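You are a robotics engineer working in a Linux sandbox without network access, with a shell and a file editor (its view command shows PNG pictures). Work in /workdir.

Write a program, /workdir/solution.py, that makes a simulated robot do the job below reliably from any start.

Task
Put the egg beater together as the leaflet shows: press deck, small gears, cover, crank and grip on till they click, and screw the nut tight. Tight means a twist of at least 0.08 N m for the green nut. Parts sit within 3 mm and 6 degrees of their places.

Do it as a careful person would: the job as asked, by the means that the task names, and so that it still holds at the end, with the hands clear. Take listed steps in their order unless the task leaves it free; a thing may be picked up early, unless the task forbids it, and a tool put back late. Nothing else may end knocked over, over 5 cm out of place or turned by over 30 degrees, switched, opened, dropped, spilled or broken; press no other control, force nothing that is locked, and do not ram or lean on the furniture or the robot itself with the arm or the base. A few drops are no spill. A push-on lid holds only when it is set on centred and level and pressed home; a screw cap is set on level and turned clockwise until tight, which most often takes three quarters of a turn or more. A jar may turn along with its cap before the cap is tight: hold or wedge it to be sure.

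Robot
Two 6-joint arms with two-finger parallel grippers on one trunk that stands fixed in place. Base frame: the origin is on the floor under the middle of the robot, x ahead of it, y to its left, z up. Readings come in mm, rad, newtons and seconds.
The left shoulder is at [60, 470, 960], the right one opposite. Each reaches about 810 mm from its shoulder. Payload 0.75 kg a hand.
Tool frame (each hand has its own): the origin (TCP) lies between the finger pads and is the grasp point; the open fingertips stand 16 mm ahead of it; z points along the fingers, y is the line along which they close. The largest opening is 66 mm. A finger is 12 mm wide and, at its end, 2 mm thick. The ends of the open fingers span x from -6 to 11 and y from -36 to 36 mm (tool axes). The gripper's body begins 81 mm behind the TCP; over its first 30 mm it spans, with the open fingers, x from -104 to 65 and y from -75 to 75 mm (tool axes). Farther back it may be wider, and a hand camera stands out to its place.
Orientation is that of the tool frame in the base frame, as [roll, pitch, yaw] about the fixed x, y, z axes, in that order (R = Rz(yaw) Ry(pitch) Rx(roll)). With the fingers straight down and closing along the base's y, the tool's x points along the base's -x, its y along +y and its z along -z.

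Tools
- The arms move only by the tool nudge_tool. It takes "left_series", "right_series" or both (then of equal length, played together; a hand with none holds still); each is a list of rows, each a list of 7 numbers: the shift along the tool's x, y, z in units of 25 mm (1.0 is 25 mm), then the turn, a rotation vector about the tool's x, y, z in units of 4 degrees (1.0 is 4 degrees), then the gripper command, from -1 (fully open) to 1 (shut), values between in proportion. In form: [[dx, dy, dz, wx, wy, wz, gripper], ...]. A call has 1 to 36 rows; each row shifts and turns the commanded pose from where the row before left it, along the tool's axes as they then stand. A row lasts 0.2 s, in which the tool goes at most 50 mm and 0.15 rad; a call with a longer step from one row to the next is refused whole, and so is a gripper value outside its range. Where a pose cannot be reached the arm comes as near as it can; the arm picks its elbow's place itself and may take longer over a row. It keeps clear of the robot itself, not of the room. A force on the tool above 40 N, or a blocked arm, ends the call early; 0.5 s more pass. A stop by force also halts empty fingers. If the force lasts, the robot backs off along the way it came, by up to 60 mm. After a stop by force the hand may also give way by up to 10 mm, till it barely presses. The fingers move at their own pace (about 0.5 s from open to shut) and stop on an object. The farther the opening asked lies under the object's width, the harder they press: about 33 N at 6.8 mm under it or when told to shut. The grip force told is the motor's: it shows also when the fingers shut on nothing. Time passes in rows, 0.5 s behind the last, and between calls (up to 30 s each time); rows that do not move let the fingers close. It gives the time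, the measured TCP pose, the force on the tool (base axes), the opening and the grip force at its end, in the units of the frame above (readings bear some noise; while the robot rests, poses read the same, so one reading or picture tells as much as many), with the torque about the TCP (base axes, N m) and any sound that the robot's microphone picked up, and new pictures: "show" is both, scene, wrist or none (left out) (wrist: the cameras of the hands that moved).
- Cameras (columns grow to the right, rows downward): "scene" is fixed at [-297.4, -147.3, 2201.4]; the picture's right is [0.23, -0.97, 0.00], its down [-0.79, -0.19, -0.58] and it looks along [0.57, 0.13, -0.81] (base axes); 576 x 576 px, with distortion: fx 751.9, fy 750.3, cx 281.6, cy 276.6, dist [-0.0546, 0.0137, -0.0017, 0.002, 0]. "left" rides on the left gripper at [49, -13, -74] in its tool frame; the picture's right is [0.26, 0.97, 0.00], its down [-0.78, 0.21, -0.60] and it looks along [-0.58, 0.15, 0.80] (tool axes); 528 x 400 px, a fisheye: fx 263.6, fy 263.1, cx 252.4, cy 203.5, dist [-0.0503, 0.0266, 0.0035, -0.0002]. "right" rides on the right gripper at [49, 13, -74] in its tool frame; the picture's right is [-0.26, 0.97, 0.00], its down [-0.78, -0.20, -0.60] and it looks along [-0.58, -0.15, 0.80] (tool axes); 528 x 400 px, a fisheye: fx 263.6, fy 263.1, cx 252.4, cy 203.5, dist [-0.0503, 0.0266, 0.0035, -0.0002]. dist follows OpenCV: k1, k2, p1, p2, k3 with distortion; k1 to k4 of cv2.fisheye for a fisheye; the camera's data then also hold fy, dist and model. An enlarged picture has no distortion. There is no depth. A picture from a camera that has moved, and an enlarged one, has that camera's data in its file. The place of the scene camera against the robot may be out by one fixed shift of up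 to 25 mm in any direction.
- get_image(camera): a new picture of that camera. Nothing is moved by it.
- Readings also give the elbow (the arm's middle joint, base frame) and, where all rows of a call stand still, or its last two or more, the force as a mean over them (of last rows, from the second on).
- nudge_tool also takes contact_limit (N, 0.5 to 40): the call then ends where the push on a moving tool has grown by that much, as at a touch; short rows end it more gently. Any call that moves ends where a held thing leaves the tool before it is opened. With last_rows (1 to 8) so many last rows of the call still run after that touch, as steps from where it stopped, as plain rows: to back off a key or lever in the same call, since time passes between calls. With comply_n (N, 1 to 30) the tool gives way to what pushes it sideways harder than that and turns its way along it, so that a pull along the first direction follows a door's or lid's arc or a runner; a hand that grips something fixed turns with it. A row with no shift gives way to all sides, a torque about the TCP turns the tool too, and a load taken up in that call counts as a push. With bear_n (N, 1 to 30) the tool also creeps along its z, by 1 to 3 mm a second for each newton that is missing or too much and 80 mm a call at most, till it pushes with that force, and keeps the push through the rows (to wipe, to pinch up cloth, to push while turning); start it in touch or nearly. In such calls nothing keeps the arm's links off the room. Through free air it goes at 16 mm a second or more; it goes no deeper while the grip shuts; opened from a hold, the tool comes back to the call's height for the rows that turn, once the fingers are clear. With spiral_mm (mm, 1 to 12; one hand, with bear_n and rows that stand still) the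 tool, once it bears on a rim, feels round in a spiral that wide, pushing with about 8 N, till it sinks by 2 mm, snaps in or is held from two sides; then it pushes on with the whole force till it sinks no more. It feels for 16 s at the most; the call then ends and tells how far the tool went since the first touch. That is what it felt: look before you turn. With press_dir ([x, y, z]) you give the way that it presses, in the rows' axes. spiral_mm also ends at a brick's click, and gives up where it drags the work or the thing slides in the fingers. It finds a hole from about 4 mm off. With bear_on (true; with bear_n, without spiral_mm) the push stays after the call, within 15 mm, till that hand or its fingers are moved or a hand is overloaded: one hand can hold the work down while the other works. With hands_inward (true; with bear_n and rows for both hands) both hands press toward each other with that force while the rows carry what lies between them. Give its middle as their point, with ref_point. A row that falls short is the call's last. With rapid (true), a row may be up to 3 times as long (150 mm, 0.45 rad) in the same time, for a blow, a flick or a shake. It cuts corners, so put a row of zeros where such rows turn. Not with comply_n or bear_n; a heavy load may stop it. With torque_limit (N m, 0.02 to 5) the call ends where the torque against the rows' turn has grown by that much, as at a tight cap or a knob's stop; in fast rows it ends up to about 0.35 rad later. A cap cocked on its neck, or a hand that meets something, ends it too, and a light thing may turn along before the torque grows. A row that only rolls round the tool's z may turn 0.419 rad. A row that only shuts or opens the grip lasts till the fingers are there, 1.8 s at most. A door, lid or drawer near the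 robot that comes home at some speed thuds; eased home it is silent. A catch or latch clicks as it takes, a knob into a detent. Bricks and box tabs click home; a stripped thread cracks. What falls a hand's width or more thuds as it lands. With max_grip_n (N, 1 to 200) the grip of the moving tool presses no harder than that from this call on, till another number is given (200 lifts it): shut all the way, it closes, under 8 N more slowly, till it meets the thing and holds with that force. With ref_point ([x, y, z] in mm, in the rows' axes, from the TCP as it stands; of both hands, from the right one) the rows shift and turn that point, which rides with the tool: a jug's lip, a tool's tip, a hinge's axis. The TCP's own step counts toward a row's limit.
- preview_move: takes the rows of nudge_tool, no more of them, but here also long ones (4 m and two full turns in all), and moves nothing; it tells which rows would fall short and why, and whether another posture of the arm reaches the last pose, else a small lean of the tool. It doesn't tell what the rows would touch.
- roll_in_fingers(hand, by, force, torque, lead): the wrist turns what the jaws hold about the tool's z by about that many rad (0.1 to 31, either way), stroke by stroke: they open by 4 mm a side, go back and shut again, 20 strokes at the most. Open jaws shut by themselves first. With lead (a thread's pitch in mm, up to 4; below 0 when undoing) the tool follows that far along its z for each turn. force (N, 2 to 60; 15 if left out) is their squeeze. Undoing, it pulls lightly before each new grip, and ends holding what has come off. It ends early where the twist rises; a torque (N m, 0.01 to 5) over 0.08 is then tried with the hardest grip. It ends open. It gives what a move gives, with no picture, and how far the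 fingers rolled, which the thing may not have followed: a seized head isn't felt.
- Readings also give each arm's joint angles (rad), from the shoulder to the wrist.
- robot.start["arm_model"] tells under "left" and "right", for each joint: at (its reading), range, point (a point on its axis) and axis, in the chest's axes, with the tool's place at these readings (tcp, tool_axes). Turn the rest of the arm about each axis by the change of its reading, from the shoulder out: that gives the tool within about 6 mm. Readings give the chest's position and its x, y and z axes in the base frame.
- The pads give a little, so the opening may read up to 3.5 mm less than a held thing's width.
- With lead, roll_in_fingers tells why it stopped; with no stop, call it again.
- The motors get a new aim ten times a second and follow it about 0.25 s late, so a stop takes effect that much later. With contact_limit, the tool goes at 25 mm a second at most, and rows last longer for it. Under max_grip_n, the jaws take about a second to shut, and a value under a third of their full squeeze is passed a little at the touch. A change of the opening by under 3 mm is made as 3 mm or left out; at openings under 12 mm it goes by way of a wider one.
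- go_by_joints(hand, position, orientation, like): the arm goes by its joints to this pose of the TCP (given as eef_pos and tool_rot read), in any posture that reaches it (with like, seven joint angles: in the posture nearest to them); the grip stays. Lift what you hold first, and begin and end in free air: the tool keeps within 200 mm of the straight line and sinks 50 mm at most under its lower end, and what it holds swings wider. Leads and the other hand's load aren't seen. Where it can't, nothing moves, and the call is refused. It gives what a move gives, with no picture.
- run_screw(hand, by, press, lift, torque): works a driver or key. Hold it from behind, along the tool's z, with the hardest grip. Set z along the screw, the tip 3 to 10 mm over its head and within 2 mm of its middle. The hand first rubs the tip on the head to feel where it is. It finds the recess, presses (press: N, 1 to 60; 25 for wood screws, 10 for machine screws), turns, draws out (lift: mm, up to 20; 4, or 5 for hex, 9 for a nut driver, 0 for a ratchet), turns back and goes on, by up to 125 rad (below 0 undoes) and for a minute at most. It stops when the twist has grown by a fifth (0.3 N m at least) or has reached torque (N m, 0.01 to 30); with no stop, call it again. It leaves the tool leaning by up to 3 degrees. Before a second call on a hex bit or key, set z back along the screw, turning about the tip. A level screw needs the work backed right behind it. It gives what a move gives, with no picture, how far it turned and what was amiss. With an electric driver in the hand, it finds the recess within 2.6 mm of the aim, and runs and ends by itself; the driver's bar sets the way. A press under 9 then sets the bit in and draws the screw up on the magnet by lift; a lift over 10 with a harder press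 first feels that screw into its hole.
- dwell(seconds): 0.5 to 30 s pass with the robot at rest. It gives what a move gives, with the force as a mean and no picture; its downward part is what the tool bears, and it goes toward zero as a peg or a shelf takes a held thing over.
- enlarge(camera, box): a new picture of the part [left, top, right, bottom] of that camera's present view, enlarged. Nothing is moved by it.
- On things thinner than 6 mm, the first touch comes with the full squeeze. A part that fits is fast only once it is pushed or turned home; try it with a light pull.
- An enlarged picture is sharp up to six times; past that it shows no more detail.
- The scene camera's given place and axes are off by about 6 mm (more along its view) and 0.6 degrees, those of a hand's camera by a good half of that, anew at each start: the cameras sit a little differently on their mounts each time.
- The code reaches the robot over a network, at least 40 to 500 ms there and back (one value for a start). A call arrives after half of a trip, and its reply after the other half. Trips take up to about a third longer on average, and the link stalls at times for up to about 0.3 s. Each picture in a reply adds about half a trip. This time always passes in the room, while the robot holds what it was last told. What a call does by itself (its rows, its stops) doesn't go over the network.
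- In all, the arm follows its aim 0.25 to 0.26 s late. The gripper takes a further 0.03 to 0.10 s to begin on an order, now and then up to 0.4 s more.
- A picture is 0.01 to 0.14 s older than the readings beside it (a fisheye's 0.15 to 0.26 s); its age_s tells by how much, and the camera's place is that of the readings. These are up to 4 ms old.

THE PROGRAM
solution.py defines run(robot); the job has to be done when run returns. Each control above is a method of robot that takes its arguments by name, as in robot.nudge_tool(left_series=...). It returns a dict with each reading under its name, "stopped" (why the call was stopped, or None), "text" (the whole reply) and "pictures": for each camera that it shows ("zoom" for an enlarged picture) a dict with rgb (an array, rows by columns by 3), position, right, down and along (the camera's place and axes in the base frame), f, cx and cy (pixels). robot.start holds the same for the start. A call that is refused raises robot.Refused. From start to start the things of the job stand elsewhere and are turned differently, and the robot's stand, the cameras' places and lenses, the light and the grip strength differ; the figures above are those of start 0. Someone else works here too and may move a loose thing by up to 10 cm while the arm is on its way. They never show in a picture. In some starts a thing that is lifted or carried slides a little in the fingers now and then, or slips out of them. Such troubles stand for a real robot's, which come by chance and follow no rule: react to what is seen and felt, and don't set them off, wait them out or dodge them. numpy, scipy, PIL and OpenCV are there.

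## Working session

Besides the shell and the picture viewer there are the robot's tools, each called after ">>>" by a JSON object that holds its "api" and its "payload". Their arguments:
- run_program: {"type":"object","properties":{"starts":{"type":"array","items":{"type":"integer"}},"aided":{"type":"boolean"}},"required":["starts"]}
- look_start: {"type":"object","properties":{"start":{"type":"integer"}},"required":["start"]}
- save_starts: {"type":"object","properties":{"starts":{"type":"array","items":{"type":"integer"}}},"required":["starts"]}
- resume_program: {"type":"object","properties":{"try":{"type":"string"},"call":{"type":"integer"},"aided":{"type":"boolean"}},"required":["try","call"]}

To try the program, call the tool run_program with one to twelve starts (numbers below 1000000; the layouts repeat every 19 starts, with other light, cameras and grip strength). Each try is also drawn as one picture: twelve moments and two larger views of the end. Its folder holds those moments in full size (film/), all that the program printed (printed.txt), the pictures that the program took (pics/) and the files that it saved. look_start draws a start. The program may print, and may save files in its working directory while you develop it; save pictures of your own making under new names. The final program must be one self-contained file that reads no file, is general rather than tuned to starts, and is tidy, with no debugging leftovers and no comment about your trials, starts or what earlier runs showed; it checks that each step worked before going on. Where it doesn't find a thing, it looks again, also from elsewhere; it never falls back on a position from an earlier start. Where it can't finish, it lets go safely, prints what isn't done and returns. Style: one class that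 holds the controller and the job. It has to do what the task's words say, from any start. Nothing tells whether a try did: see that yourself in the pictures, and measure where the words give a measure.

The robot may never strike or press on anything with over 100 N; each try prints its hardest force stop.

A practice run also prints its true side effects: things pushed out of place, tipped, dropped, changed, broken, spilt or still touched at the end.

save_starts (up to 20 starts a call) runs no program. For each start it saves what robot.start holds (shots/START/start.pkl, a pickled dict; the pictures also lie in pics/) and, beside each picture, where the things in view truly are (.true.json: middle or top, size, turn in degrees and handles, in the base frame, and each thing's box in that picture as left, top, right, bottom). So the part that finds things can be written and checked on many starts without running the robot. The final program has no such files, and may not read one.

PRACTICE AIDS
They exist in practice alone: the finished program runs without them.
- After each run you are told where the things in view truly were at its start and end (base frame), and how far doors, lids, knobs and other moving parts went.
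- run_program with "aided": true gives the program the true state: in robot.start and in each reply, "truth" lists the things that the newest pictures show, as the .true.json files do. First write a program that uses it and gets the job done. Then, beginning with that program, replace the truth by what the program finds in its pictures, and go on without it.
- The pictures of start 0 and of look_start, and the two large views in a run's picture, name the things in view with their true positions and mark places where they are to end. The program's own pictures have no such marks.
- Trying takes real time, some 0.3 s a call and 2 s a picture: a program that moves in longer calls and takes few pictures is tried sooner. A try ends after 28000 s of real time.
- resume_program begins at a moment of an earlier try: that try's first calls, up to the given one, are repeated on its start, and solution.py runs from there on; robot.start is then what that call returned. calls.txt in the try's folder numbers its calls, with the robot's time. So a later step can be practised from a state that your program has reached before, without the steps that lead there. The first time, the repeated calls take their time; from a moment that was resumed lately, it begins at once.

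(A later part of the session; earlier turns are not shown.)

```bash
cd /workdir; cat src/c_cal.py src/c_find.py src/d_choose.py
```

```text
    # ---- Pictures and calibration ----

    def make_view(self, hand, reply):
        self.listen(reply)
        (picture,) = reply["pictures"].values()
        view = Record(hand=hand, rgb=picture["rgb"], joints=self.joints(hand), dist=picture.get("dist"),
                      focal=np.array([picture["f"], picture.get("fy", picture["f"])]),
                      centre=np.array([picture["cx"], picture["cy"]]),
                      arms=[(side, self.joints(side), self.opening(side)) for side in HANDS])
        self.place_view(view)
        return view

    def place_view(self, view):
        view.place, view.axes = self.camera_pose(view.hand, view.joints)
        view.hands = [(*self.true_forward(side, joints)[:2], opening) for side, joints, opening in view.arms]

    def camera_pose(self, hand, joints, errors=None):
        arm = self.arms[hand]
        errors = arm.errors if errors is None else errors
        tcp, tool, _ = self.true_forward(hand, joints, errors)
        return tcp + tool @ (arm.mount[0] + errors[12:15]), tool @ turn(errors[15:18]) @ arm.mount[1]

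    def look(self, hand):
        """The whole picture of a hand's camera."""
        view = self.make_view(hand, self.robot.get_image(camera=hand))
        self.arms[hand].lens = view
        return view

    def zoom(self, hand, points, margin):
        """An enlarged picture of a hand's camera that takes in these points with a margin."""
        lens = Record(**vars(self.arms[hand].lens))
        lens.place, lens.axes = self.camera_pose(hand, self.joints(hand))
        size = np.array(lens.rgb.shape[1::-1])
        pixels = np.clip(project(lens, points), 0, size)
        margin *= lens.focal[0] / np.linalg.norm(points.mean(0) - lens.place)
        half = np.clip(np.ptp(pixels, axis=0).max() / 2 + margin, 42, 150)
        middle = np.clip((pixels.min(0) + pixels.max(0)) / 2, half, size - half)
        box = np.round(np.r_[middle - half, middle + half]).astype(int).tolist()
        return self.make_view(hand, self.robot.enlarge(camera=hand, box=box))

    @staticmethod
    def grain(view):
        """The worktop's grain as seen from straight above, and where it is plain to see."""
        pixels = project(view, GRID)
        grey = np.log(sample(view.rgb, pixels).astype(np.float32).mean(2) + 10)
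        grain = blur(grey, 1.0) - blur(grey, 4.0)
        reach = np.linalg.norm(GRID - view.place, axis=2)
        coarseness = reach ** 2 / (view.place[2] - TOP) / view.focal[0]
        inside = sample(np.ones(view.rgb.shape[:2], np.float32), pixels) > 0.99
        edges = np.abs(blur(grey, 2.0) - blur(grey, 6.0)) > 0.13
        return grain, ~widen(edges | ~inside | (coarseness > 2.8), 5)

    @staticmethod
    def match_grain(first, second, search, half=12):
        """Pairs of cells at which two maps of the grain show the same patch."""
        room = ~widen(~first[1], 2 * half + 1) & ~widen(~second[1], half)
        border = search + half
        pairs = []
        for cell in np.argwhere(room[border:-border:16, border:-border:16]) * 16 + border:
            i, j = cell
            score = cv2.matchTemplate(second[0][i - border:i + border + 1, j - border:j + border + 1],
                                      first[0][i - half:i + half + 1, j - half:j + half + 1],
                                      cv2.TM_CCOEFF_NORMED)
            a, b = np.unravel_index(score.argmax(), score.shape)
            if score[a, b] > 0.6 and 0 < a < 2 * search and 0 < b < 2 * search:
                peaks = np.array([score[a - 1:a + 2, b], score[a, b - 1:b + 2]])
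                fine = (peaks[:, 2] - peaks[:, 0]) / (2 * (peaks @ [-1, 2, -1]) + 1e-9)
                pairs.append([cell, cell + [a - search, b - search] + fine])
        return np.reshape(pairs, (-1, 2, 2))

    def calibrate(self, views):
        """Fit the errors of both arms, so that all views agree about the worktop's grain."""
        wide = 50, (30, 20, 12, 8, 4, 2, 1)
        for search, spreads in (wide, wide, (8, (2, 1, 0.5)), (3, (0.5, 0.4))):
            maps = [self.grain(view) for view in views]
            links = []
            for i, j in zip(*np.triu_indices(len(views), 1)):
                cells = self.match_grain(maps[i], maps[j], search)
                if len(cells) >= 6:
                    points = GRID[0, 0] + np.pad(cells, ((0, 0), (0, 0), (0, 1)))
                    links.append([(k, (points[:, side] - views[k].place) @ views[k].axes)
                                  for side, k in enumerate((i, j))])
            for spread in spreads:
                misses = self.refine_errors(views, links, spread)
        shared = sum((miss < 1).sum() for ((i, _), (j, _)), miss in zip(links, misses)
                     if views[i].hand != views[j].hand)
        self.trace_shared(shared, misses)
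        if shared < 150:
            raise Trouble("the two hands' cameras do not agree")

    def refine_errors(self, views, links, spread):
        """One robust least-squares step on the arms' errors and a small slack of each view."""
        count = len(ERROR_SPREAD)
        slack = np.tile([0.25, 0.25, 0.25, 0.04 * DEG, 0.04 * DEG, 0.04 * DEG], len(views))
        chain = np.c_[np.zeros((6 * len(views), 2 * count)), np.diag(slack)]
        for k, view in enumerate(views):
            errors = self.arms[view.hand].errors
            for i, change in enumerate(np.diag(ERROR_SPREAD) * 1e-3):
                place, axes = self.camera_pose(view.hand, view.joints, errors + change)
                chain[6 * k:6 * k + 6, HANDS.index(view.hand) * count + i] = 1e3 * np.r_[
                    place - view.place, turn_of(axes @ view.axes.T)]
        normal, pull, misses = np.zeros((len(slack),) * 2), np.zeros(len(slack)), []
        for link in links:
            spots, slopes = [], []
            for k, rays in link:
                rays = rays @ views[k].axes.T
                rays = rays * (TOP - views[k].place[2]) / rays[:, 2:]
                slide = np.eye(3)[:2] - rays[:, :2, None] / rays[:, 2:, None] * UP
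                spots.append((views[k].place + rays)[:, :2])
                slopes.append(np.concatenate([slide, np.cross(rays[:, None], slide)], 2))
            miss, slope = spots[0] - spots[1], np.concatenate([slopes[0], -slopes[1]], 2)
            misses.append(np.linalg.norm(miss, axis=1))
            weight = 1 / (spread ** 2 + misses[-1] ** 2)
            index = np.concatenate([6 * k + np.arange(6) for k, _ in link])
            normal[np.ix_(index, index)] += np.einsum("n,nai,naj->ij", weight, slope, slope)
            pull[index] += np.einsum("n,nai,na->i", weight, slope, miss)
        now = np.r_[np.concatenate([self.arms[hand].errors / ERROR_SPREAD for hand in HANDS]),
                    np.zeros(len(slack))]
        step = -np.linalg.solve(chain.T @ normal @ chain + np.eye(len(now)), chain.T @ pull + now)
        for i, hand in enumerate(HANDS):
            self.arms[hand].errors += step[i * count:(i + 1) * count] * ERROR_SPREAD
        for view in views:
            self.place_view(view)
        return misses

    def survey(self, repeat):
        """Pictures of the worktop that the empty hands take from many poses, other ones for each repeat."""
        offset = -25 * (repeat > 0) * heading(2.0 * repeat + 2)
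        for hand in HANDS[::-1] if not self.things else sorted(HANDS, key=lambda hand: -self.pose(hand)[0][2]):
            self.park(hand)
        roof = max([part_points(thing)[:, 2].max() for thing in self.built]) + 25
        views = []
        for hand in HANDS:
            for *place, lean, azimuth, roll in SURVEY[hand] * (self.arms[hand].load is None):
                place, axes = place + offset, leaning(lean * DEG, azimuth * DEG, roll * DEG)
                place[2] += max(0, roof - self.body(hand, (place, axes))[:, 2].min())
                if self.solve(hand, place, axes) is not None:
                    self.arms[hand].grip = -1.0
                    self.travel(hand, place, axes, rest=3)
                    views.append(self.look(hand))
            self.park(hand)
        return views

    # ---- Finding the parts ----

    @staticmethod
    def layers(views, points):
        """The logarithm of the colours that each view shows at a grid of points."""
        return np.ma.array([np.log(sample(view.rgb, project(view, points)) + np.float32(8)) for view in views],
                           mask=[np.dstack([widen(~shown(view, points), 3)] * 3) for view in views])

    def balance(self, views):
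        """Note the colour in which each view shows the worktop."""
        layers = self.layers(views, GRID[160:360:4, 170:900:4]).reshape(len(views), -1, 3)
        grounds = np.ma.median(layers, 1, keepdims=True)
        for _ in range(3):
            common = np.ma.median(layers - grounds, 0)
            grounds = np.ma.median(layers - common + np.ma.median(common, 0), 1, keepdims=True)
        for view, ground in zip(views, grounds.filled(4)):
            view.ground = ground

    def tints(self, views, points):
        """Redness, blueness and lightness against the worktop, as most views show them at a grid of points."""
        layers = self.layers(views, points) - np.array([view.ground for view in views])[:, None]
        red, green, blue = np.ma.median(layers, 0).filled(-3).transpose(2, 0, 1)
        return np.dstack([red - green, blue - green, (red + green + blue) / 3]).astype(np.float32)

    def map_area(self, tints):
        """Note where the worktop begins, where the hob does and where the leaflet's foot runs."""
        bare = (np.abs(blur(tints, 1.0) + [0, 0, 0.15]) < [0.15, 0.1, 0.5]).all(2)
        x, y = CELLS[..., 0], CELLS[..., 1]
        share = bare[:, np.abs(y[0] + 130) < 320].mean(1)
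        runs = np.cumsum(share < 0.33)
        rows = x[(runs == np.bincount(runs, share).argmax()) & (share >= 0.33), 0]
        rear = (x > rows[-1] - 170) & (x < rows[-1] - 10)
        bands = ((y + 0.4 * x + 1000) / 4).astype(int)[rear]
        left = 4 * np.flatnonzero(np.bincount(bands, bare[rear]) > 60)[-1] - 1000
        self.area = Record(front=rows[0], back=rows[-1] - 8, left=left - 12)

    def inside(self, points, margin):
        """Which points are over the free strip of the worktop, by a margin."""
        x, y = points[..., 0], points[..., 1]
        return (x > self.area.front + margin) & (x < self.area.back - margin) & (y + 0.4 * x < self.area.left - margin)

    @staticmethod
    def likeness(tints, *kinds):
        """How much each cell has the colour of one of these parts, from 0 to 1."""
        return np.max([np.exp(-0.5 * (((tints - LOOKS[kind].tint) / LOOKS[kind].spread) ** 2).sum(2))
                       for kind in kinds], 0)

    @staticmethod
    def patches(likeness, looks):
        """The middles of the best few patches that fill a part's disc and leave a ring round it empty."""
        radius = np.linalg.norm(np.mgrid[-45:46, -45:46] * 2.0, axis=0)
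        disc, ring = radius <= looks.inner, np.abs(radius - looks.outer - 5) < 5
        score = cv2.filter2D(likeness, -1, disc / disc.sum() - 1.5 * ring / ring.sum(),
                             borderType=cv2.BORDER_CONSTANT)
        labels = cv2.connectedComponents(np.uint8(widen(likeness > 0.3, 3)))[1]
        spots = []
        while len(spots) < 3 and score.max() > 0.2:
            peak = CELLS[np.unravel_index(score.argmax(), score.shape)]
            near = np.linalg.norm(CELLS - peak, axis=2)
            patch = np.isin(labels, labels[near <= looks.inner]) & (labels > 0) & (near < 1.6 * looks.outer)
            spots.append(CELLS[patch].mean(0) if looks.outer > 1.5 * looks.inner and patch.any() else peak)
            score[near < 1.6 * looks.outer] = 0
        return spots

    def pin_down(self, things, views, reach, spins=(UP * 0,)):
        """Fit parts that stand together to the nearest whole pictures; the share of their edges that was found."""
        spot = middle(things[0])
        near = sorted((view for view in views if shown(view, spot[None])[0]),
                      key=lambda view: np.linalg.norm(view.place - spot))[:7]
        if len(near) < 2:
            return 0.0
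        scene = self.things + [thing for thing in things if not among(thing, self.things)]
        if len(spins) > 1:
            search(near, things, scene, (reach, reach, 0), spins)
        search(near, things, scene, (reach, reach, 0))
        found = fit(near, [(things, spot, [3, 3, 0.3, 0, 0, 0.1])], scene, np.geomspace(2, 0.8, 5), 1.5)
        self.show("pin", near[:0], things, found)
        return share(found)

    def key(self, things, views, height):
        """Turn parts to the two marks, pins or holes, that they have at a height."""
        pivot = things[0].place
        angles = np.arange(360) * DEG
        rings = np.array([[radius * heading(angle) + height * UP for angle in angles] for radius in (28, 30, 32)])
        tints = self.tints(views, pivot + rings).mean(0)
        odd = np.linalg.norm((tints - np.median(tints, 0)) * [2, 2, 1], axis=1)
        odd = blur(np.tile(odd[:180] + odd[180:], 3)[None], 10)[0, 180:360]
        spin = wrap(angles[odd.argmax()] - bearing(things[0].axes[:, 0]), np.pi)
        for thing in things:
            displace(thing, 0, spin * UP, pivot)

    def find_beater(self, views):
        """Find the jar with all that is on it."""
        jar = self.built[0]
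        decked, cranked = (among(*self.every(kind), self.built) for kind in ("deck", "crank"))
        height, kinds = (93, ("deck", "cover")) if decked else (7, ("jar",))
        likeness = self.likeness(self.tints(views, CELLS + height * UP), *kinds) * self.inside(CELLS, -20)
        for spot in self.patches(likeness, LOOKS[kinds[0]]):
            shift = spot - jar.place
            for thing in self.built:
                thing.place = thing.place + shift
            self.pin_down(self.built, views, 10, yaws(2 * np.pi * cranked, 0.1))
            if not cranked:
                self.key(self.built, views, height + 5 * decked)
            if self.pin_down(self.built, views, 2) > SEEN:
                return
        raise Trouble("the jar is not seen")

    def find(self, thing, views, tints, least=SEEN):
        """Find a part on the worktop by its colour and its edges; False if it is not seen."""
        free = self.inside(CELLS, 0)
        for other in self.things:
            free &= distance_to(other, CELLS.reshape(-1, 3) + 3 * UP).reshape(free.shape) > 8
        best = 0.0
        for spot in self.patches(self.likeness(tints, thing.kind) * free, LOOKS[thing.kind]):
            for tilt, height in [(0, 0), *RESTS.get(thing.kind, ())]:
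                roll = turn(SHAPES[thing.kind].period / 2 * (tilt > 0) * UP)
                guess = part(thing.kind, spot + height * UP, turn([0, tilt, 0]) @ roll)
                guess.place[:2] += (spot - middle(guess))[:2]
                span = 2 * np.pi if tilt else {"crank": 2 * np.pi, "rack": np.pi}.get(thing.kind, 0)
                merit = self.pin_down([guess], views, 10, yaws(span, 0.15))
                if merit > best:
                    best, thing.place, thing.axes = merit, guess.place, guess.axes
            if best > 0.55:
                break
        if thing.kind == "deck":
            self.key([thing], views, 13)
        return best > least

    def find_whisk(self, whisk, views):
        """Find a whisk on a pin of the rack or, if it has fallen, on the worktop; False if it is not seen."""
        for rack in self.every("rack"):
            for x in (-38, 38):
                whisk.place, whisk.axes = rack.place + rack.axes @ [x, 0, 14], rack.axes
                taken = any(np.linalg.norm(other.place - whisk.place) < 20 for other in self.things)
                if not taken and self.pin_down([whisk], views, 4, yaws(np.pi / 3, 0.1)) > 0.4:
                    return True
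        return self.find(whisk, views, self.tints(views, CELLS + 20 * UP), 0.48)

    def every(self, kind):
        return [thing for thing in self.parts if thing.kind == kind]

    def take_stock(self, views):
        """Find the beater in a survey's views and, if both hands took part, all that is still loose."""
        self.balance(views)
        if len({view.hand for view in views}) < 2:
            return self.find_beater(views)
        tints = self.tints(views, CELLS + 7 * UP)
        self.map_area(tints)
        self.things = list(self.built)
        self.find_beater(views)
        for thing in self.parts:
            if not among(thing, self.things):
                if self.find_whisk(thing, views) if thing.kind == "whisk" else self.find(thing, views, tints):
                    self.things.append(thing)


    # ---- Choosing a grasp ----

    @staticmethod
    def grasp_pose(thing, grasp):
        """The tool's pose for a grasp, which is (lean, azimuth, roll); if the part lies, the azimuth is a tilt."""
        lean, azimuth, roll = grasp
        spot = thing.place + PARTS[thing.kind].height * thing.axes[:, 2]
        if not is_lying(thing):
            axes = leaning(lean, azimuth)
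            return spot + heading(azimuth) - axes @ TIP, axes
        axes = turn(azimuth * thing.axes[:, 2]) @ leaning(lean, bearing(-thing.axes[:, 2]), roll)
        depth = min(9.0, spot[2] - TOP - 3.3 - 16 * abs(azimuth)) - 6 * abs(np.sin(lean))
        return spot - depth * UP - axes @ (TIP - [6, 0, 0]), axes

    def grasps(self, hand, thing):
        """The ways in which a hand might take a part."""
        if is_lying(thing):
            return [(lean * DEG, tilt * DEG, roll) for lean in range(-50, 56, 5) for roll in (0, np.pi)
                    for tilt in ((0, -10, 10) if lean in (-15, 0, 15) else (0,))]
        azimuths = (round(self.azimuth(hand, thing.place) / (10 * DEG)) + np.arange(-8, 9)) * 10 * DEG
        if thing.kind == "crank":
            azimuths = azimuths[np.abs(wrap(azimuths - bearing(thing.axes[:, 0]), np.pi)) < 30 * DEG]
        return [(lean * DEG, azimuth, 0) for lean in range(30, 66, 5) for azimuth in azimuths]

    def ease(self, hand, place, axes, thing, rise, margin):
        """How well a hand that holds a part comes down to a pose: 0 at best, -inf if not at all."""
        stretch = self.stretch(hand, place + rise * UP, axes)
        if stretch > REACH or any(self.posture(hand, place + z * UP, axes) is None for z in (0, rise)):
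            return -np.inf
        points = [place + z * UP + hand_points(PARTS[thing.kind].width + spare) @ axes.T
                  for z, spare in ((0, 0), (0, margin), (12, margin), (25, margin))]
        room = self.clearance(np.concatenate(points), [thing], 12)
        if room < 1.5:
            return -np.inf
        aside = axes[:, 2] @ heading(self.azimuth(hand, place) + np.pi / 2) / 0.45
        return -(aside ** 2 + 6 / room - 0.5 + (max(stretch - 540, 0) / 45) ** 2)

    def choose(self, thing, goals, known=None):
        """The best way to carry a part to one of the goals, each of which has a merit of its own."""
        known = {} if known is None else known
        best = Record(ease=-np.inf)
        for hand in HANDS:
            picks = []
            for grasp in self.grasps(hand, thing):
                place, axes = self.grasp_pose(thing, grasp)
                failures = sum(side == hand and np.abs(wrap(np.subtract(grasp, old))).max() < 12 * DEG
                               for side, old in thing.tried)
                tilted = is_lying(thing) and grasp[1] != 0
                picks.append((0.5 * self.ease(hand, place, axes, thing, 20, 12) - failures - tilted, grasp))
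            for ease, grasp in sorted(picks, reverse=True):
                if ease <= best.ease:
                    break
                place, axes = self.grasp_pose(thing, grasp)
                for goal in goals:
                    spin = goal.axes @ thing.axes.T
                    pose = goal.place + spin @ (place - thing.place), spin @ axes
                    merit = ease + goal.merit
                    if goal.rise > 0:
                        merit -= ((pose[1][2, 2] + 0.67) / 0.26) ** 2 + 9 * (pose[1][2, 0] > 0)
                    key = (hand, *np.round(pose[0]), *np.round(20 * pose[1].ravel()))
                    if merit > best.ease and key not in known:
                        known[key] = self.ease(hand, *pose, thing, goal.rise or 20, 4)
                    if merit > best.ease and merit + known[key] > best.ease:
                        best = Record(ease=merit + known[key], hand=hand, grasp=grasp, goal=goal)
        return best

    @staticmethod
    def goals(thing, place, spins, rise):
        """Poses of a part at a place, turned by these spins; upright if it is to come down from a rise."""
        axes = righting(thing.axes[:, 2]) @ thing.axes if rise else thing.axes
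        return [Record(place=place, axes=turn(spin * UP) @ axes, rise=rise, merit=0.0) for spin in spins]

    def free_spots(self, thing):
        """Places among the parts' first ones where a part could be put down, the handiest first."""
        spots = [thing.place] * bool(thing.place[2] < TOP + 12)
        grid = GRID[::35, ::35].reshape(-1, 3)
        grid = grid[self.inside(grid, 45)] + (thing.place[2] - TOP) * is_lying(thing) * UP
        for spot in sorted(grid, key=lambda spot: np.linalg.norm(spot[:2] - [370, 0])):
            points = part_points(part(thing.kind, spot + 30 * UP, thing.axes))
            if self.clearance(np.r_[points, points - 8 * UP] * [1, 1, 0] + (TOP + 25) * UP, [thing]) >= 25:
                spots.append(spot)
        return spots

    def plan(self, thing, goals_of):
        """The best way to carry a part to its goal or, if there is no good one, to a handier place."""
        known = {}
        direct = self.choose(thing, goals_of(thing), known)
        best = Record(ease=direct.ease + 3)
        keyed = is_lying(thing) or thing.kind in ("deck", "crank")
        for spot in self.free_spots(thing)[:12]:
            if best.ease > -5:
                break
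            for spins in np.arange(0, 360, 30)[:, None] * DEG if keyed else [SPINS]:
                stops = self.goals(thing, spot, spins, 0)
                first = self.choose(thing, stops)
                if first.ease > best.ease:
                    was, thing.place, thing.axes = (thing.place, thing.axes), spot, first.goal.axes
                    first.ease = 0.3 * first.ease + self.choose(thing, goals_of(thing), known).ease
                    thing.place, thing.axes = was
                    best = max(best, first, key=lambda way: way.ease)
        if best.ease == -np.inf:
            raise Trouble(f"the {thing.kind} cannot be reached")
        return best if hasattr(best, "hand") else direct
```

```bash
cd /workdir; cat src/e_hand.py src/e_nut.py
```

```text
    # ---- Taking and holding ----

    def locate(self, hand, thing):
        """Fit a loose part to an enlarged picture."""
        views = [self.zoom(hand, part_points(thing), 10)]
        period = SHAPES[thing.kind].period
        spins = yaws(min(period, 0.3), max(min(period / 8, 0.03), 0.01))
        if is_lying(thing):
            spins = np.r_[yaws(0.4, 0.04), yaws(0.4, 0.04) + np.pi * UP]
        search(views, [thing], self.things, (7, 7, 0))
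        search(views, [thing], self.things, (2, 2, 0.8), spins)
        tilt = (0.04 if is_lying(thing) else 0.01) * (thing.kind == "whisk")
        found = fit(views, [([thing], middle(thing), [2, 2, 0.3, tilt, tilt, 0.05])], self.things)
        self.show("locate", views, [thing], found)
        if share(found) < PLAIN:
            raise Trouble(f"the {thing.kind} is not where it was")

    def take_up(self, hand, thing, grasp):
        """Take a part and lift it a little; False if from close by it turns out to lie otherwise."""
        arm, spec = self.arms[hand], PARTS[thing.kind]
        place, planned = self.grasp_pose(thing, grasp)
        arm.grip = 1 - (spec.width + 12) / 33
        thing.tried.append((hand, grasp))
        self.travel(hand, *self.raised(hand, place, planned, place[2] + 24)[-1], rest=2)
        self.locate(hand, thing)
        place, axes = self.grasp_pose(thing, grasp)
        if axes[:, 1] @ planned[:, 1] < 0.9:
            return False
        self.move(hand, (place + 7 * UP, axes))
        self.settle(hand, place + 3 * UP, axes, 1.0)
        self.settle(hand, place, axes, 0.6)
        width = self.set_grip(hand, 0)
        print(f"took the {thing.kind}: {width:.1f} wide")
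        tcp, tool = self.pose(hand)
        arm.load, arm.hold = thing, ((thing.place - tcp) @ tool, tool.T @ thing.axes)
        arm.hold[0][1] -= (arm.hold[0] + spec.height * arm.hold[1][:, 2])[1]
        self.check_hold(hand)
        self.move(hand, *self.raised(hand, tcp, tool, tcp[2] + 22), step=6)
        return True

    def check_hold(self, hand):
        """Make sure by the fingers' opening that the load is between them."""
        arm = self.arms[hand]
        if arm.load is not None and abs(self.opening(hand) - PARTS[arm.load.kind].width + 1) > 3.4:
            self.things = [thing for thing in self.things if thing is not arm.load]
            kind, arm.load = arm.load.kind, None
            raise Trouble(f"the {kind} is not in the {hand} hand")

    def let_go(self, hand, margin=7):
        """Open the fingers a little and draw them away."""
        self.arms[hand].load = None
        self.set_grip(hand, self.opening(hand) + 1.5 + margin)
        tcp, tool = self.pose(hand)
        self.move(hand, *self.raised(hand, tcp, tool, tcp[2] + 30), step=6)

    def carry_pose(self, hand, place, axes):
        """The tool's pose that gives its load this pose."""
        hold = self.arms[hand].hold
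        return place - axes @ hold[1].T @ hold[0], axes @ hold[1].T

    def put_down(self, hand, goal):
        """Put the load down on the worktop."""
        arm = self.arms[hand]
        place, axes = self.carry_pose(hand, goal.place, goal.axes)
        self.travel(hand, place + 20 * UP, axes)
        self.settle(hand, place + 6 * UP, axes, 1.0)
        self.sink(hand, place, axes, EASY)
        self.relax(hand)
        arm.load.place[2], arm.load.axes = goal.place[2], goal.axes
        self.let_go(hand, 14)

    def put_away(self, hand):
        """Stand the load on the handiest free spot of the worktop."""
        thing = self.arms[hand].load
        spots = self.free_spots(part(thing.kind, thing.place + 12 * UP))[:12]
        goals = [goal for spot in spots for goal in self.goals(thing, spot, SPINS[::2], 20)]
        merits = [self.ease(hand, *self.carry_pose(hand, goal.place, goal.axes), thing, 20, 16) for goal in goals]
        if max(merits, default=-np.inf) == -np.inf:
            raise Trouble(f"there is no place for the {thing.kind}")
        self.put_down(hand, goals[np.argmax(merits)])

    # ---- Setting on ----

    @staticmethod
    def spot(site, height):
        """The point at a height over the worktop on the axis of a site, which is (host, x)."""
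        host, x = site
        return host.place + host.axes @ [x, 0, height - PARTS[host.kind].seat]

    def centre(self, thing):
        """Take a whisk to stand in the middle of its hole in the deck, or the crank to be on the post."""
        (deck,) = self.every("deck")
        places = [self.spot((deck, x), PARTS[thing.kind].seat) for x in (0, *SIDES)]
        thing.place = min(places, key=lambda place: np.linalg.norm(place - thing.place))
        thing.axes = deck.axes @ turn(bearing(thing.axes[:, 0] @ deck.axes) * UP)

    def aligned(self, hand, site, height):
        """The tool's pose that holds its load upright over a site, with its foot at this height."""
        load = self.arms[hand].load
        axes = righting(load.axes[:, 2]) @ load.axes
        if load.kind == "deck":
            axes = turn(wrap(bearing(site[0].axes[:, 0]) - bearing(axes[:, 0]), np.pi) * UP) @ axes
        return self.carry_pose(hand, self.spot(site, height), axes)

    def watch(self, hand, spot, poses):
        """Bring a hand's camera to where it sees a spot from the side, clear of the other hand at some poses."""
        busy = cKDTree(np.concatenate([self.body(OTHER[hand], pose) for pose in poses]))
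        facing = bearing(sum(axes[:, 2] for _, axes in poses))
        best = -np.inf, None
        for azimuth in self.azimuth(hand, spot) + np.arange(-40, 41, 10) * DEG:
            for down in np.array([12, 22, 32]) * DEG:
                for distance in (150, 180, 210, 250, 300):
                    axes = leaning(70 * DEG - down, azimuth)
                    eye = spot - distance * (np.cos(down) * heading(azimuth) - np.sin(down) * UP)
                    place = eye - axes @ self.arms[hand].mount[0]
                    front = spot - 14 * heading(azimuth) + 5 * STAR
                    hidden = np.any([hidden_by(thing, front, eye) for thing in self.built], 0).mean()
                    merit = abs(np.sin(azimuth - facing)) - distance / 300 - abs(down - 22 * DEG) - hidden
                    if merit > best[0] and self.posture(hand, place, axes) is not None:
                        points = self.body(hand, (place, axes), 66)
                        if min(self.clearance(points), busy.query(points)[0].min() - 16) > 24:
                            best = merit, (place, axes)
        if best[1] is None:
            raise Trouble(f"the {hand} camera cannot be brought near")
        self.arms[hand].grip = -1.0
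        self.travel(hand, *best[1])

    def sight(self, hand, thing, site, reach):
        """Fit a part at or near its site, and the beater, to close views of both cameras."""
        arm, host = self.arms[hand], site[0]
        pin = self.spot(site, PARTS[thing.kind].gate)
        span = np.r_[part_points(thing), pin + 25 * STAR]
        views = [self.zoom(side, span, 2) for side in (hand, OTHER[hand])]
        tcp, tool = self.pose(hand)
        loose = [host] * (host.kind == "crank" or host.kind == "whisk" and arm.load is not None)
        rigid = [other for other in self.built if not among(other, loose) and other is not thing]
        period = SHAPES[thing.kind].period
        if period:
            search(views[:1], [thing], self.things, (reach, reach, 0), yaws(min(period, 0.4), min(period / 8, 0.03)),
                   views[0].axes)
        groups = [([thing], tcp + tool @ TIP if arm.load else middle(thing), [1.5, 1.5, 1.5, 0.03, 0.03, 0.03]),
                  (rigid, pin, [2, 2, 1.5, 0.005, 0.005, 0.03])]
        for within in (reach + 2, 4):
            glances = [[glance(view, things, self.things, within) for view in views] for things in ([thing], rigid)]
            triangulate(views, [[thing], rigid], glances)
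            fit(views, groups, self.things, WIDTHS[:6])
            if loose:
                self.centre(host)
        search(views, [thing], self.things, (1.5, 1.5, reach + 2), axes=views[0].axes)
        if host.kind == "whisk" and loose:
            search(views, self.built, self.things, (0.4, 0.4, 0), yaws(0.5, 0.02), pivot=self.every("deck")[0].place)
        if loose:
            search(views, loose, self.things, (1.2, 1.2, 0), yaws(0.5 if host.kind == "crank" else 0.1, 0.02),
                   pivot=self.every("deck")[0].place)
            groups.append((loose, pin, [0.8, 0.8, 0.5, 0.003, 0.003, 0.03]))
        found = fit(views, groups, self.things, WIDTHS[4:])
        self.show("sight", views, [thing, *self.built], found)
        if share(found[1]) < SEEN:
            raise Trouble("the jar is not where it was")
        if share(found[0]) < PLAIN:
            raise Trouble(f"the {thing.kind} is not where it should be")
        if arm.load:
            arm.hold = (thing.place - tcp) @ tool, tool.T @ thing.axes

    def sink(self, hand, place, axes, force, gate=5.0):
        """Go straight down toward a pose till a click or a push; how far above it the hand stays.

        The push is an easy one down to the gate, a height over the pose, and full only near the end.
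        """
        push, heard, trim = 0.0, len(self.sounds), np.zeros(6)
        height = self.pose(hand)[0][2]
        while len(self.sounds) == heard and height > place[2] - 8:
            now = self.joints(hand)
            depth = 0.5 if push else np.clip(height - place[2], 1.5, 4.0)
            goal = np.r_[place[:2] + trim[:2], height - depth], turn(trim[3:]) @ axes
            joints = self.line(hand, now, [goal], 99)[-1]
            lags = self.lags(hand, joints)
            lag = np.where([0, 1, 1, 0, 0, 0], lags[1], lags.mean(0)) if push else np.where(joints < now, *lags)
            if not self.send(hand, [joints - lag - self.bend(hand, now, push)]):
                break
            before, height = height, self.pose(hand)[0][2]
            self.trace("sink", hand, place, axes, push)
            limit = force if height - place[2] < 5 else min(force, GUIDED) if height - place[2] < gate else EASY
            if push > EASY:
                trim += 0.5 * apart((place, axes), self.pose(hand))
            if before - height > 2.5:
                push = 0.0
            elif before - height < 0.5 and push >= limit:
                break
            elif before - height < 0.5 or push > EASY:
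                push = min(limit, push + max(1.5, 0.3 * min(push, 10)))
        self.check_hold(hand)
        return height - place[2]

    def relax(self, hand):
        """Stop pushing."""
        now = self.joints(hand)
        self.send(hand, [now - self.lags(hand, now).mean(0)])

    def bring(self, hand, site, axes):
        """Carry the load over a site, and bring the other hand's camera to watch."""
        spec = PARTS[self.arms[hand].load.kind]
        place, axes = self.carry_pose(hand, self.spot(site, spec.entry), axes)
        self.travel(hand, place, axes)
        self.watch(OTHER[hand], self.spot(site, spec.gate + (35 if spec.gate < 50 else -5)),
                   [(place + rise * UP, axes) for rise in range(-75, 26, 25)])

    def aim(self, hand, site):
        """Bring the load's hole close over the site's pin, and measure how the two stand."""
        arm = self.arms[hand]
        spec = PARTS[arm.load.kind]
        self.sight(hand, arm.load, site, 5)
        self.move(hand, self.aligned(hand, site, max(spec.gate + 7, arm.load.place[2] - TOP - 60)))
        self.settle(hand, *self.aligned(hand, site, spec.gate + 5), 0.8, arm.hold[0])
        self.sight(hand, arm.load, site, 3)

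    def set_on(self, hand, site):
        """Set the load on its site and press it home; after two misses, try a little to each side."""
        arm = self.arms[hand]
        kind, spec = arm.load.kind, PARTS[arm.load.kind]
        heard = len(self.sounds)
        for attempt in range(5):
            self.aim(hand, site)
            place, axes = self.aligned(hand, site, spec.seat)
            place += 1.5 * (attempt > 1) * heading(120 * DEG * attempt)
            depth = spec.gate - spec.seat
            self.settle(hand, place + (depth + 2.5) * UP, axes, 0.5, arm.hold[0])
            left = self.sink(hand, place, axes, FIRM if spec.clicks else 2 * EASY, depth - 6)
            self.relax(hand)
            if any("snap" in sound for sound in self.sounds[heard:]) if spec.clicks else left < 2.5:
                return
            self.move(hand, self.aligned(hand, site, spec.gate + 7), step=5)
        raise Trouble(f"the {kind} does not go home")

    def show(self, *_):
        pass

    def trace(self, *_):
        pass

    # ---- Screwing the nut ----

    def plan_twist(self, nut, site):
        """The hand that turns the nut, and its grasps along the longest stroke that it has room for."""
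        seated = part("nut", self.spot(site, SCREWED))
        best = Record(merit=-np.inf)
        for hand in HANDS:
            for lean in np.array([45, 50, 55, 60]) * DEG:
                run = []
                for aside in np.arange(6, -7, -1) * NOTCH:
                    grasp = lean, self.azimuth(hand, nut.place) + aside, 0
                    clear = self.ease(hand, *self.grasp_pose(seated, grasp), nut, 14, 16) > -np.inf
                    run = run + [grasp] if clear else []
                    if len(run) > 3 and len(run) - lean > best.merit:
                        best = Record(merit=len(run) - lean, hand=hand, grasps=run)
        if best.merit == -np.inf:
            raise Trouble("there is no room to turn the nut")
        return best.hand, best.grasps

    def gauge(self, hand, nut, site):
        """Fit the beater and the nut on it to an enlarged picture; how far the nut is over its seat."""
        views = [self.zoom(hand, np.r_[part_points(nut), nut.place + 25 * STAR], 2)]
        beater = [thing for thing in self.built if thing is not nut]
        search(views, beater + [nut], self.things, (5, 5, 0))
        search(views, [nut], self.things, (1.2, 1.2, 1.2), yaws(np.pi / 6, 0.04))
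        whole = fit(views, [(beater + [nut], nut.place, [2, 2, 1, 0.005, 0.005, 0.03])], self.things, WIDTHS[:8])
        found = fit(views, [([nut], nut.place, [0.3, 0.3, 0.5, 0, 0, 0.05]),
                            (beater, nut.place, [0.05, 0.05, 0.5, 0, 0, 0.03])], self.things, WIDTHS[4:])
        self.show("gauge", views, [nut, *beater], found)
        if min(share(whole), share(found[0])) < SEEN:
            raise Trouble("the nut is not where it should be")
        height = nut.place[2] - self.spot(site, SCREWED)[2]
        nut.place = self.spot(site, SCREWED + height)
        return height

    def orbit(self, hand, nut, home, count):
        """Carry the fingers clockwise round the nut, and yield the twist on them after each notch.

        The hand bears down, which holds the jar on the worktop, and draws it gently toward its home.
        """
        joints, (tcp, tool) = self.joints(hand), self.pose(hand)
        hold = (nut.place - tcp) @ tool * [1, 0, 1]
        pivot = tcp + tool @ hold
        pivot[:2] += np.clip(0.4 * (home - nut.place)[:2], -5, 5)
        for notch in range(count):
            turns = [turn(-max(notch - early, 0) * NOTCH * UP) @ tool for early in (2 / 3, 1 / 3, 0)]
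            path = self.line(hand, joints, [(pivot - axes @ hold, axes) for axes in turns], 99)
            backward, forward = self.lags(hand, joints)
            lag = backward + (forward - backward) * np.clip(0.55 + (path[-1] - joints) / (1.5 * DEG), 0, 1)
            pushes = np.linspace(STEADY if notch else STEADY / 3, STEADY, 3)
            if not self.send(hand, [step - lag - self.bend(hand, step, push) for step, push in zip(path, pushes)]):
                raise Trouble(f"the {hand} hand was stopped: {self.reading['stopped']}")
            joints = path[-1]
            lever = (self.pose(hand)[0] - pivot) / 1000
            twist = (self.reading[hand + "_wrist_torque"] + np.cross(lever, self.reading[hand + "_wrist_force"]))[2]
            self.trace_twist(hand, np.concatenate(self.miss(hand, pivot - turns[-1] @ hold, turns[-1], hold)), twist)
            yield twist

    def stroke(self, hand, nut, grasp, home, usual):
        """Take the nut and turn it by one stroke; the twists met, or None if they rise over the usual ones."""
        self.settle(hand, *self.grasp_pose(nut, grasp), 0.6)
        try:
            if abs(self.set_grip(hand, 0) - PARTS["nut"].width + 1) > 3.4:
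                raise Trouble(f"the nut is not in the {hand} hand")
            twists = []
            for twist in self.orbit(hand, nut, home, len(usual)):
                twists.append(twist)
                if np.sum((twists > usual[:len(twists)] + TIGHT)[1:]) > 1:
                    return None
            return twists
        finally:
            self.relax(hand)
            self.set_grip(hand, 38)

    def tighten(self, nut, site):
        """Screw the nut down, stroke by stroke, until it is seen on the crank and felt to be tight."""
        hand, grasps = self.plan_twist(nut, site)
        place, axes = self.grasp_pose(nut, grasps[len(grasps) // 2])
        self.arms[hand].grip = 1 - 38 / 33
        self.park(OTHER[hand])
        self.travel(hand, *self.raised(hand, place, axes, place[2] + 20)[-1], rest=2)
        heights = [self.gauge(hand, nut, site)]
        home, at, twists = nut.place, len(grasps) // 2, [np.full(len(grasps), 0.2)]
        for _ in range(400 // len(grasps)):
            self.move(hand, *[self.grasp_pose(nut, grasp) for grasp in grasps[at::-1]], step=60, rest=1)
            heights.append(self.gauge(hand, nut, site))
            self.trace_stroke(hand, nut, heights[-1])
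            twists.append(self.stroke(hand, nut, grasps[0], home, np.median(twists, 0)))
            at = -1
            if twists[-1] is None:
                self.let_go(hand, 0)
                if min(heights[-2:]) > 2:
                    raise Trouble("the nut binds before it is down")
                return
        raise Trouble("the nut does not get tight")

    def trace_twist(self, *_):
        pass

    trace_stroke = trace_twist
```

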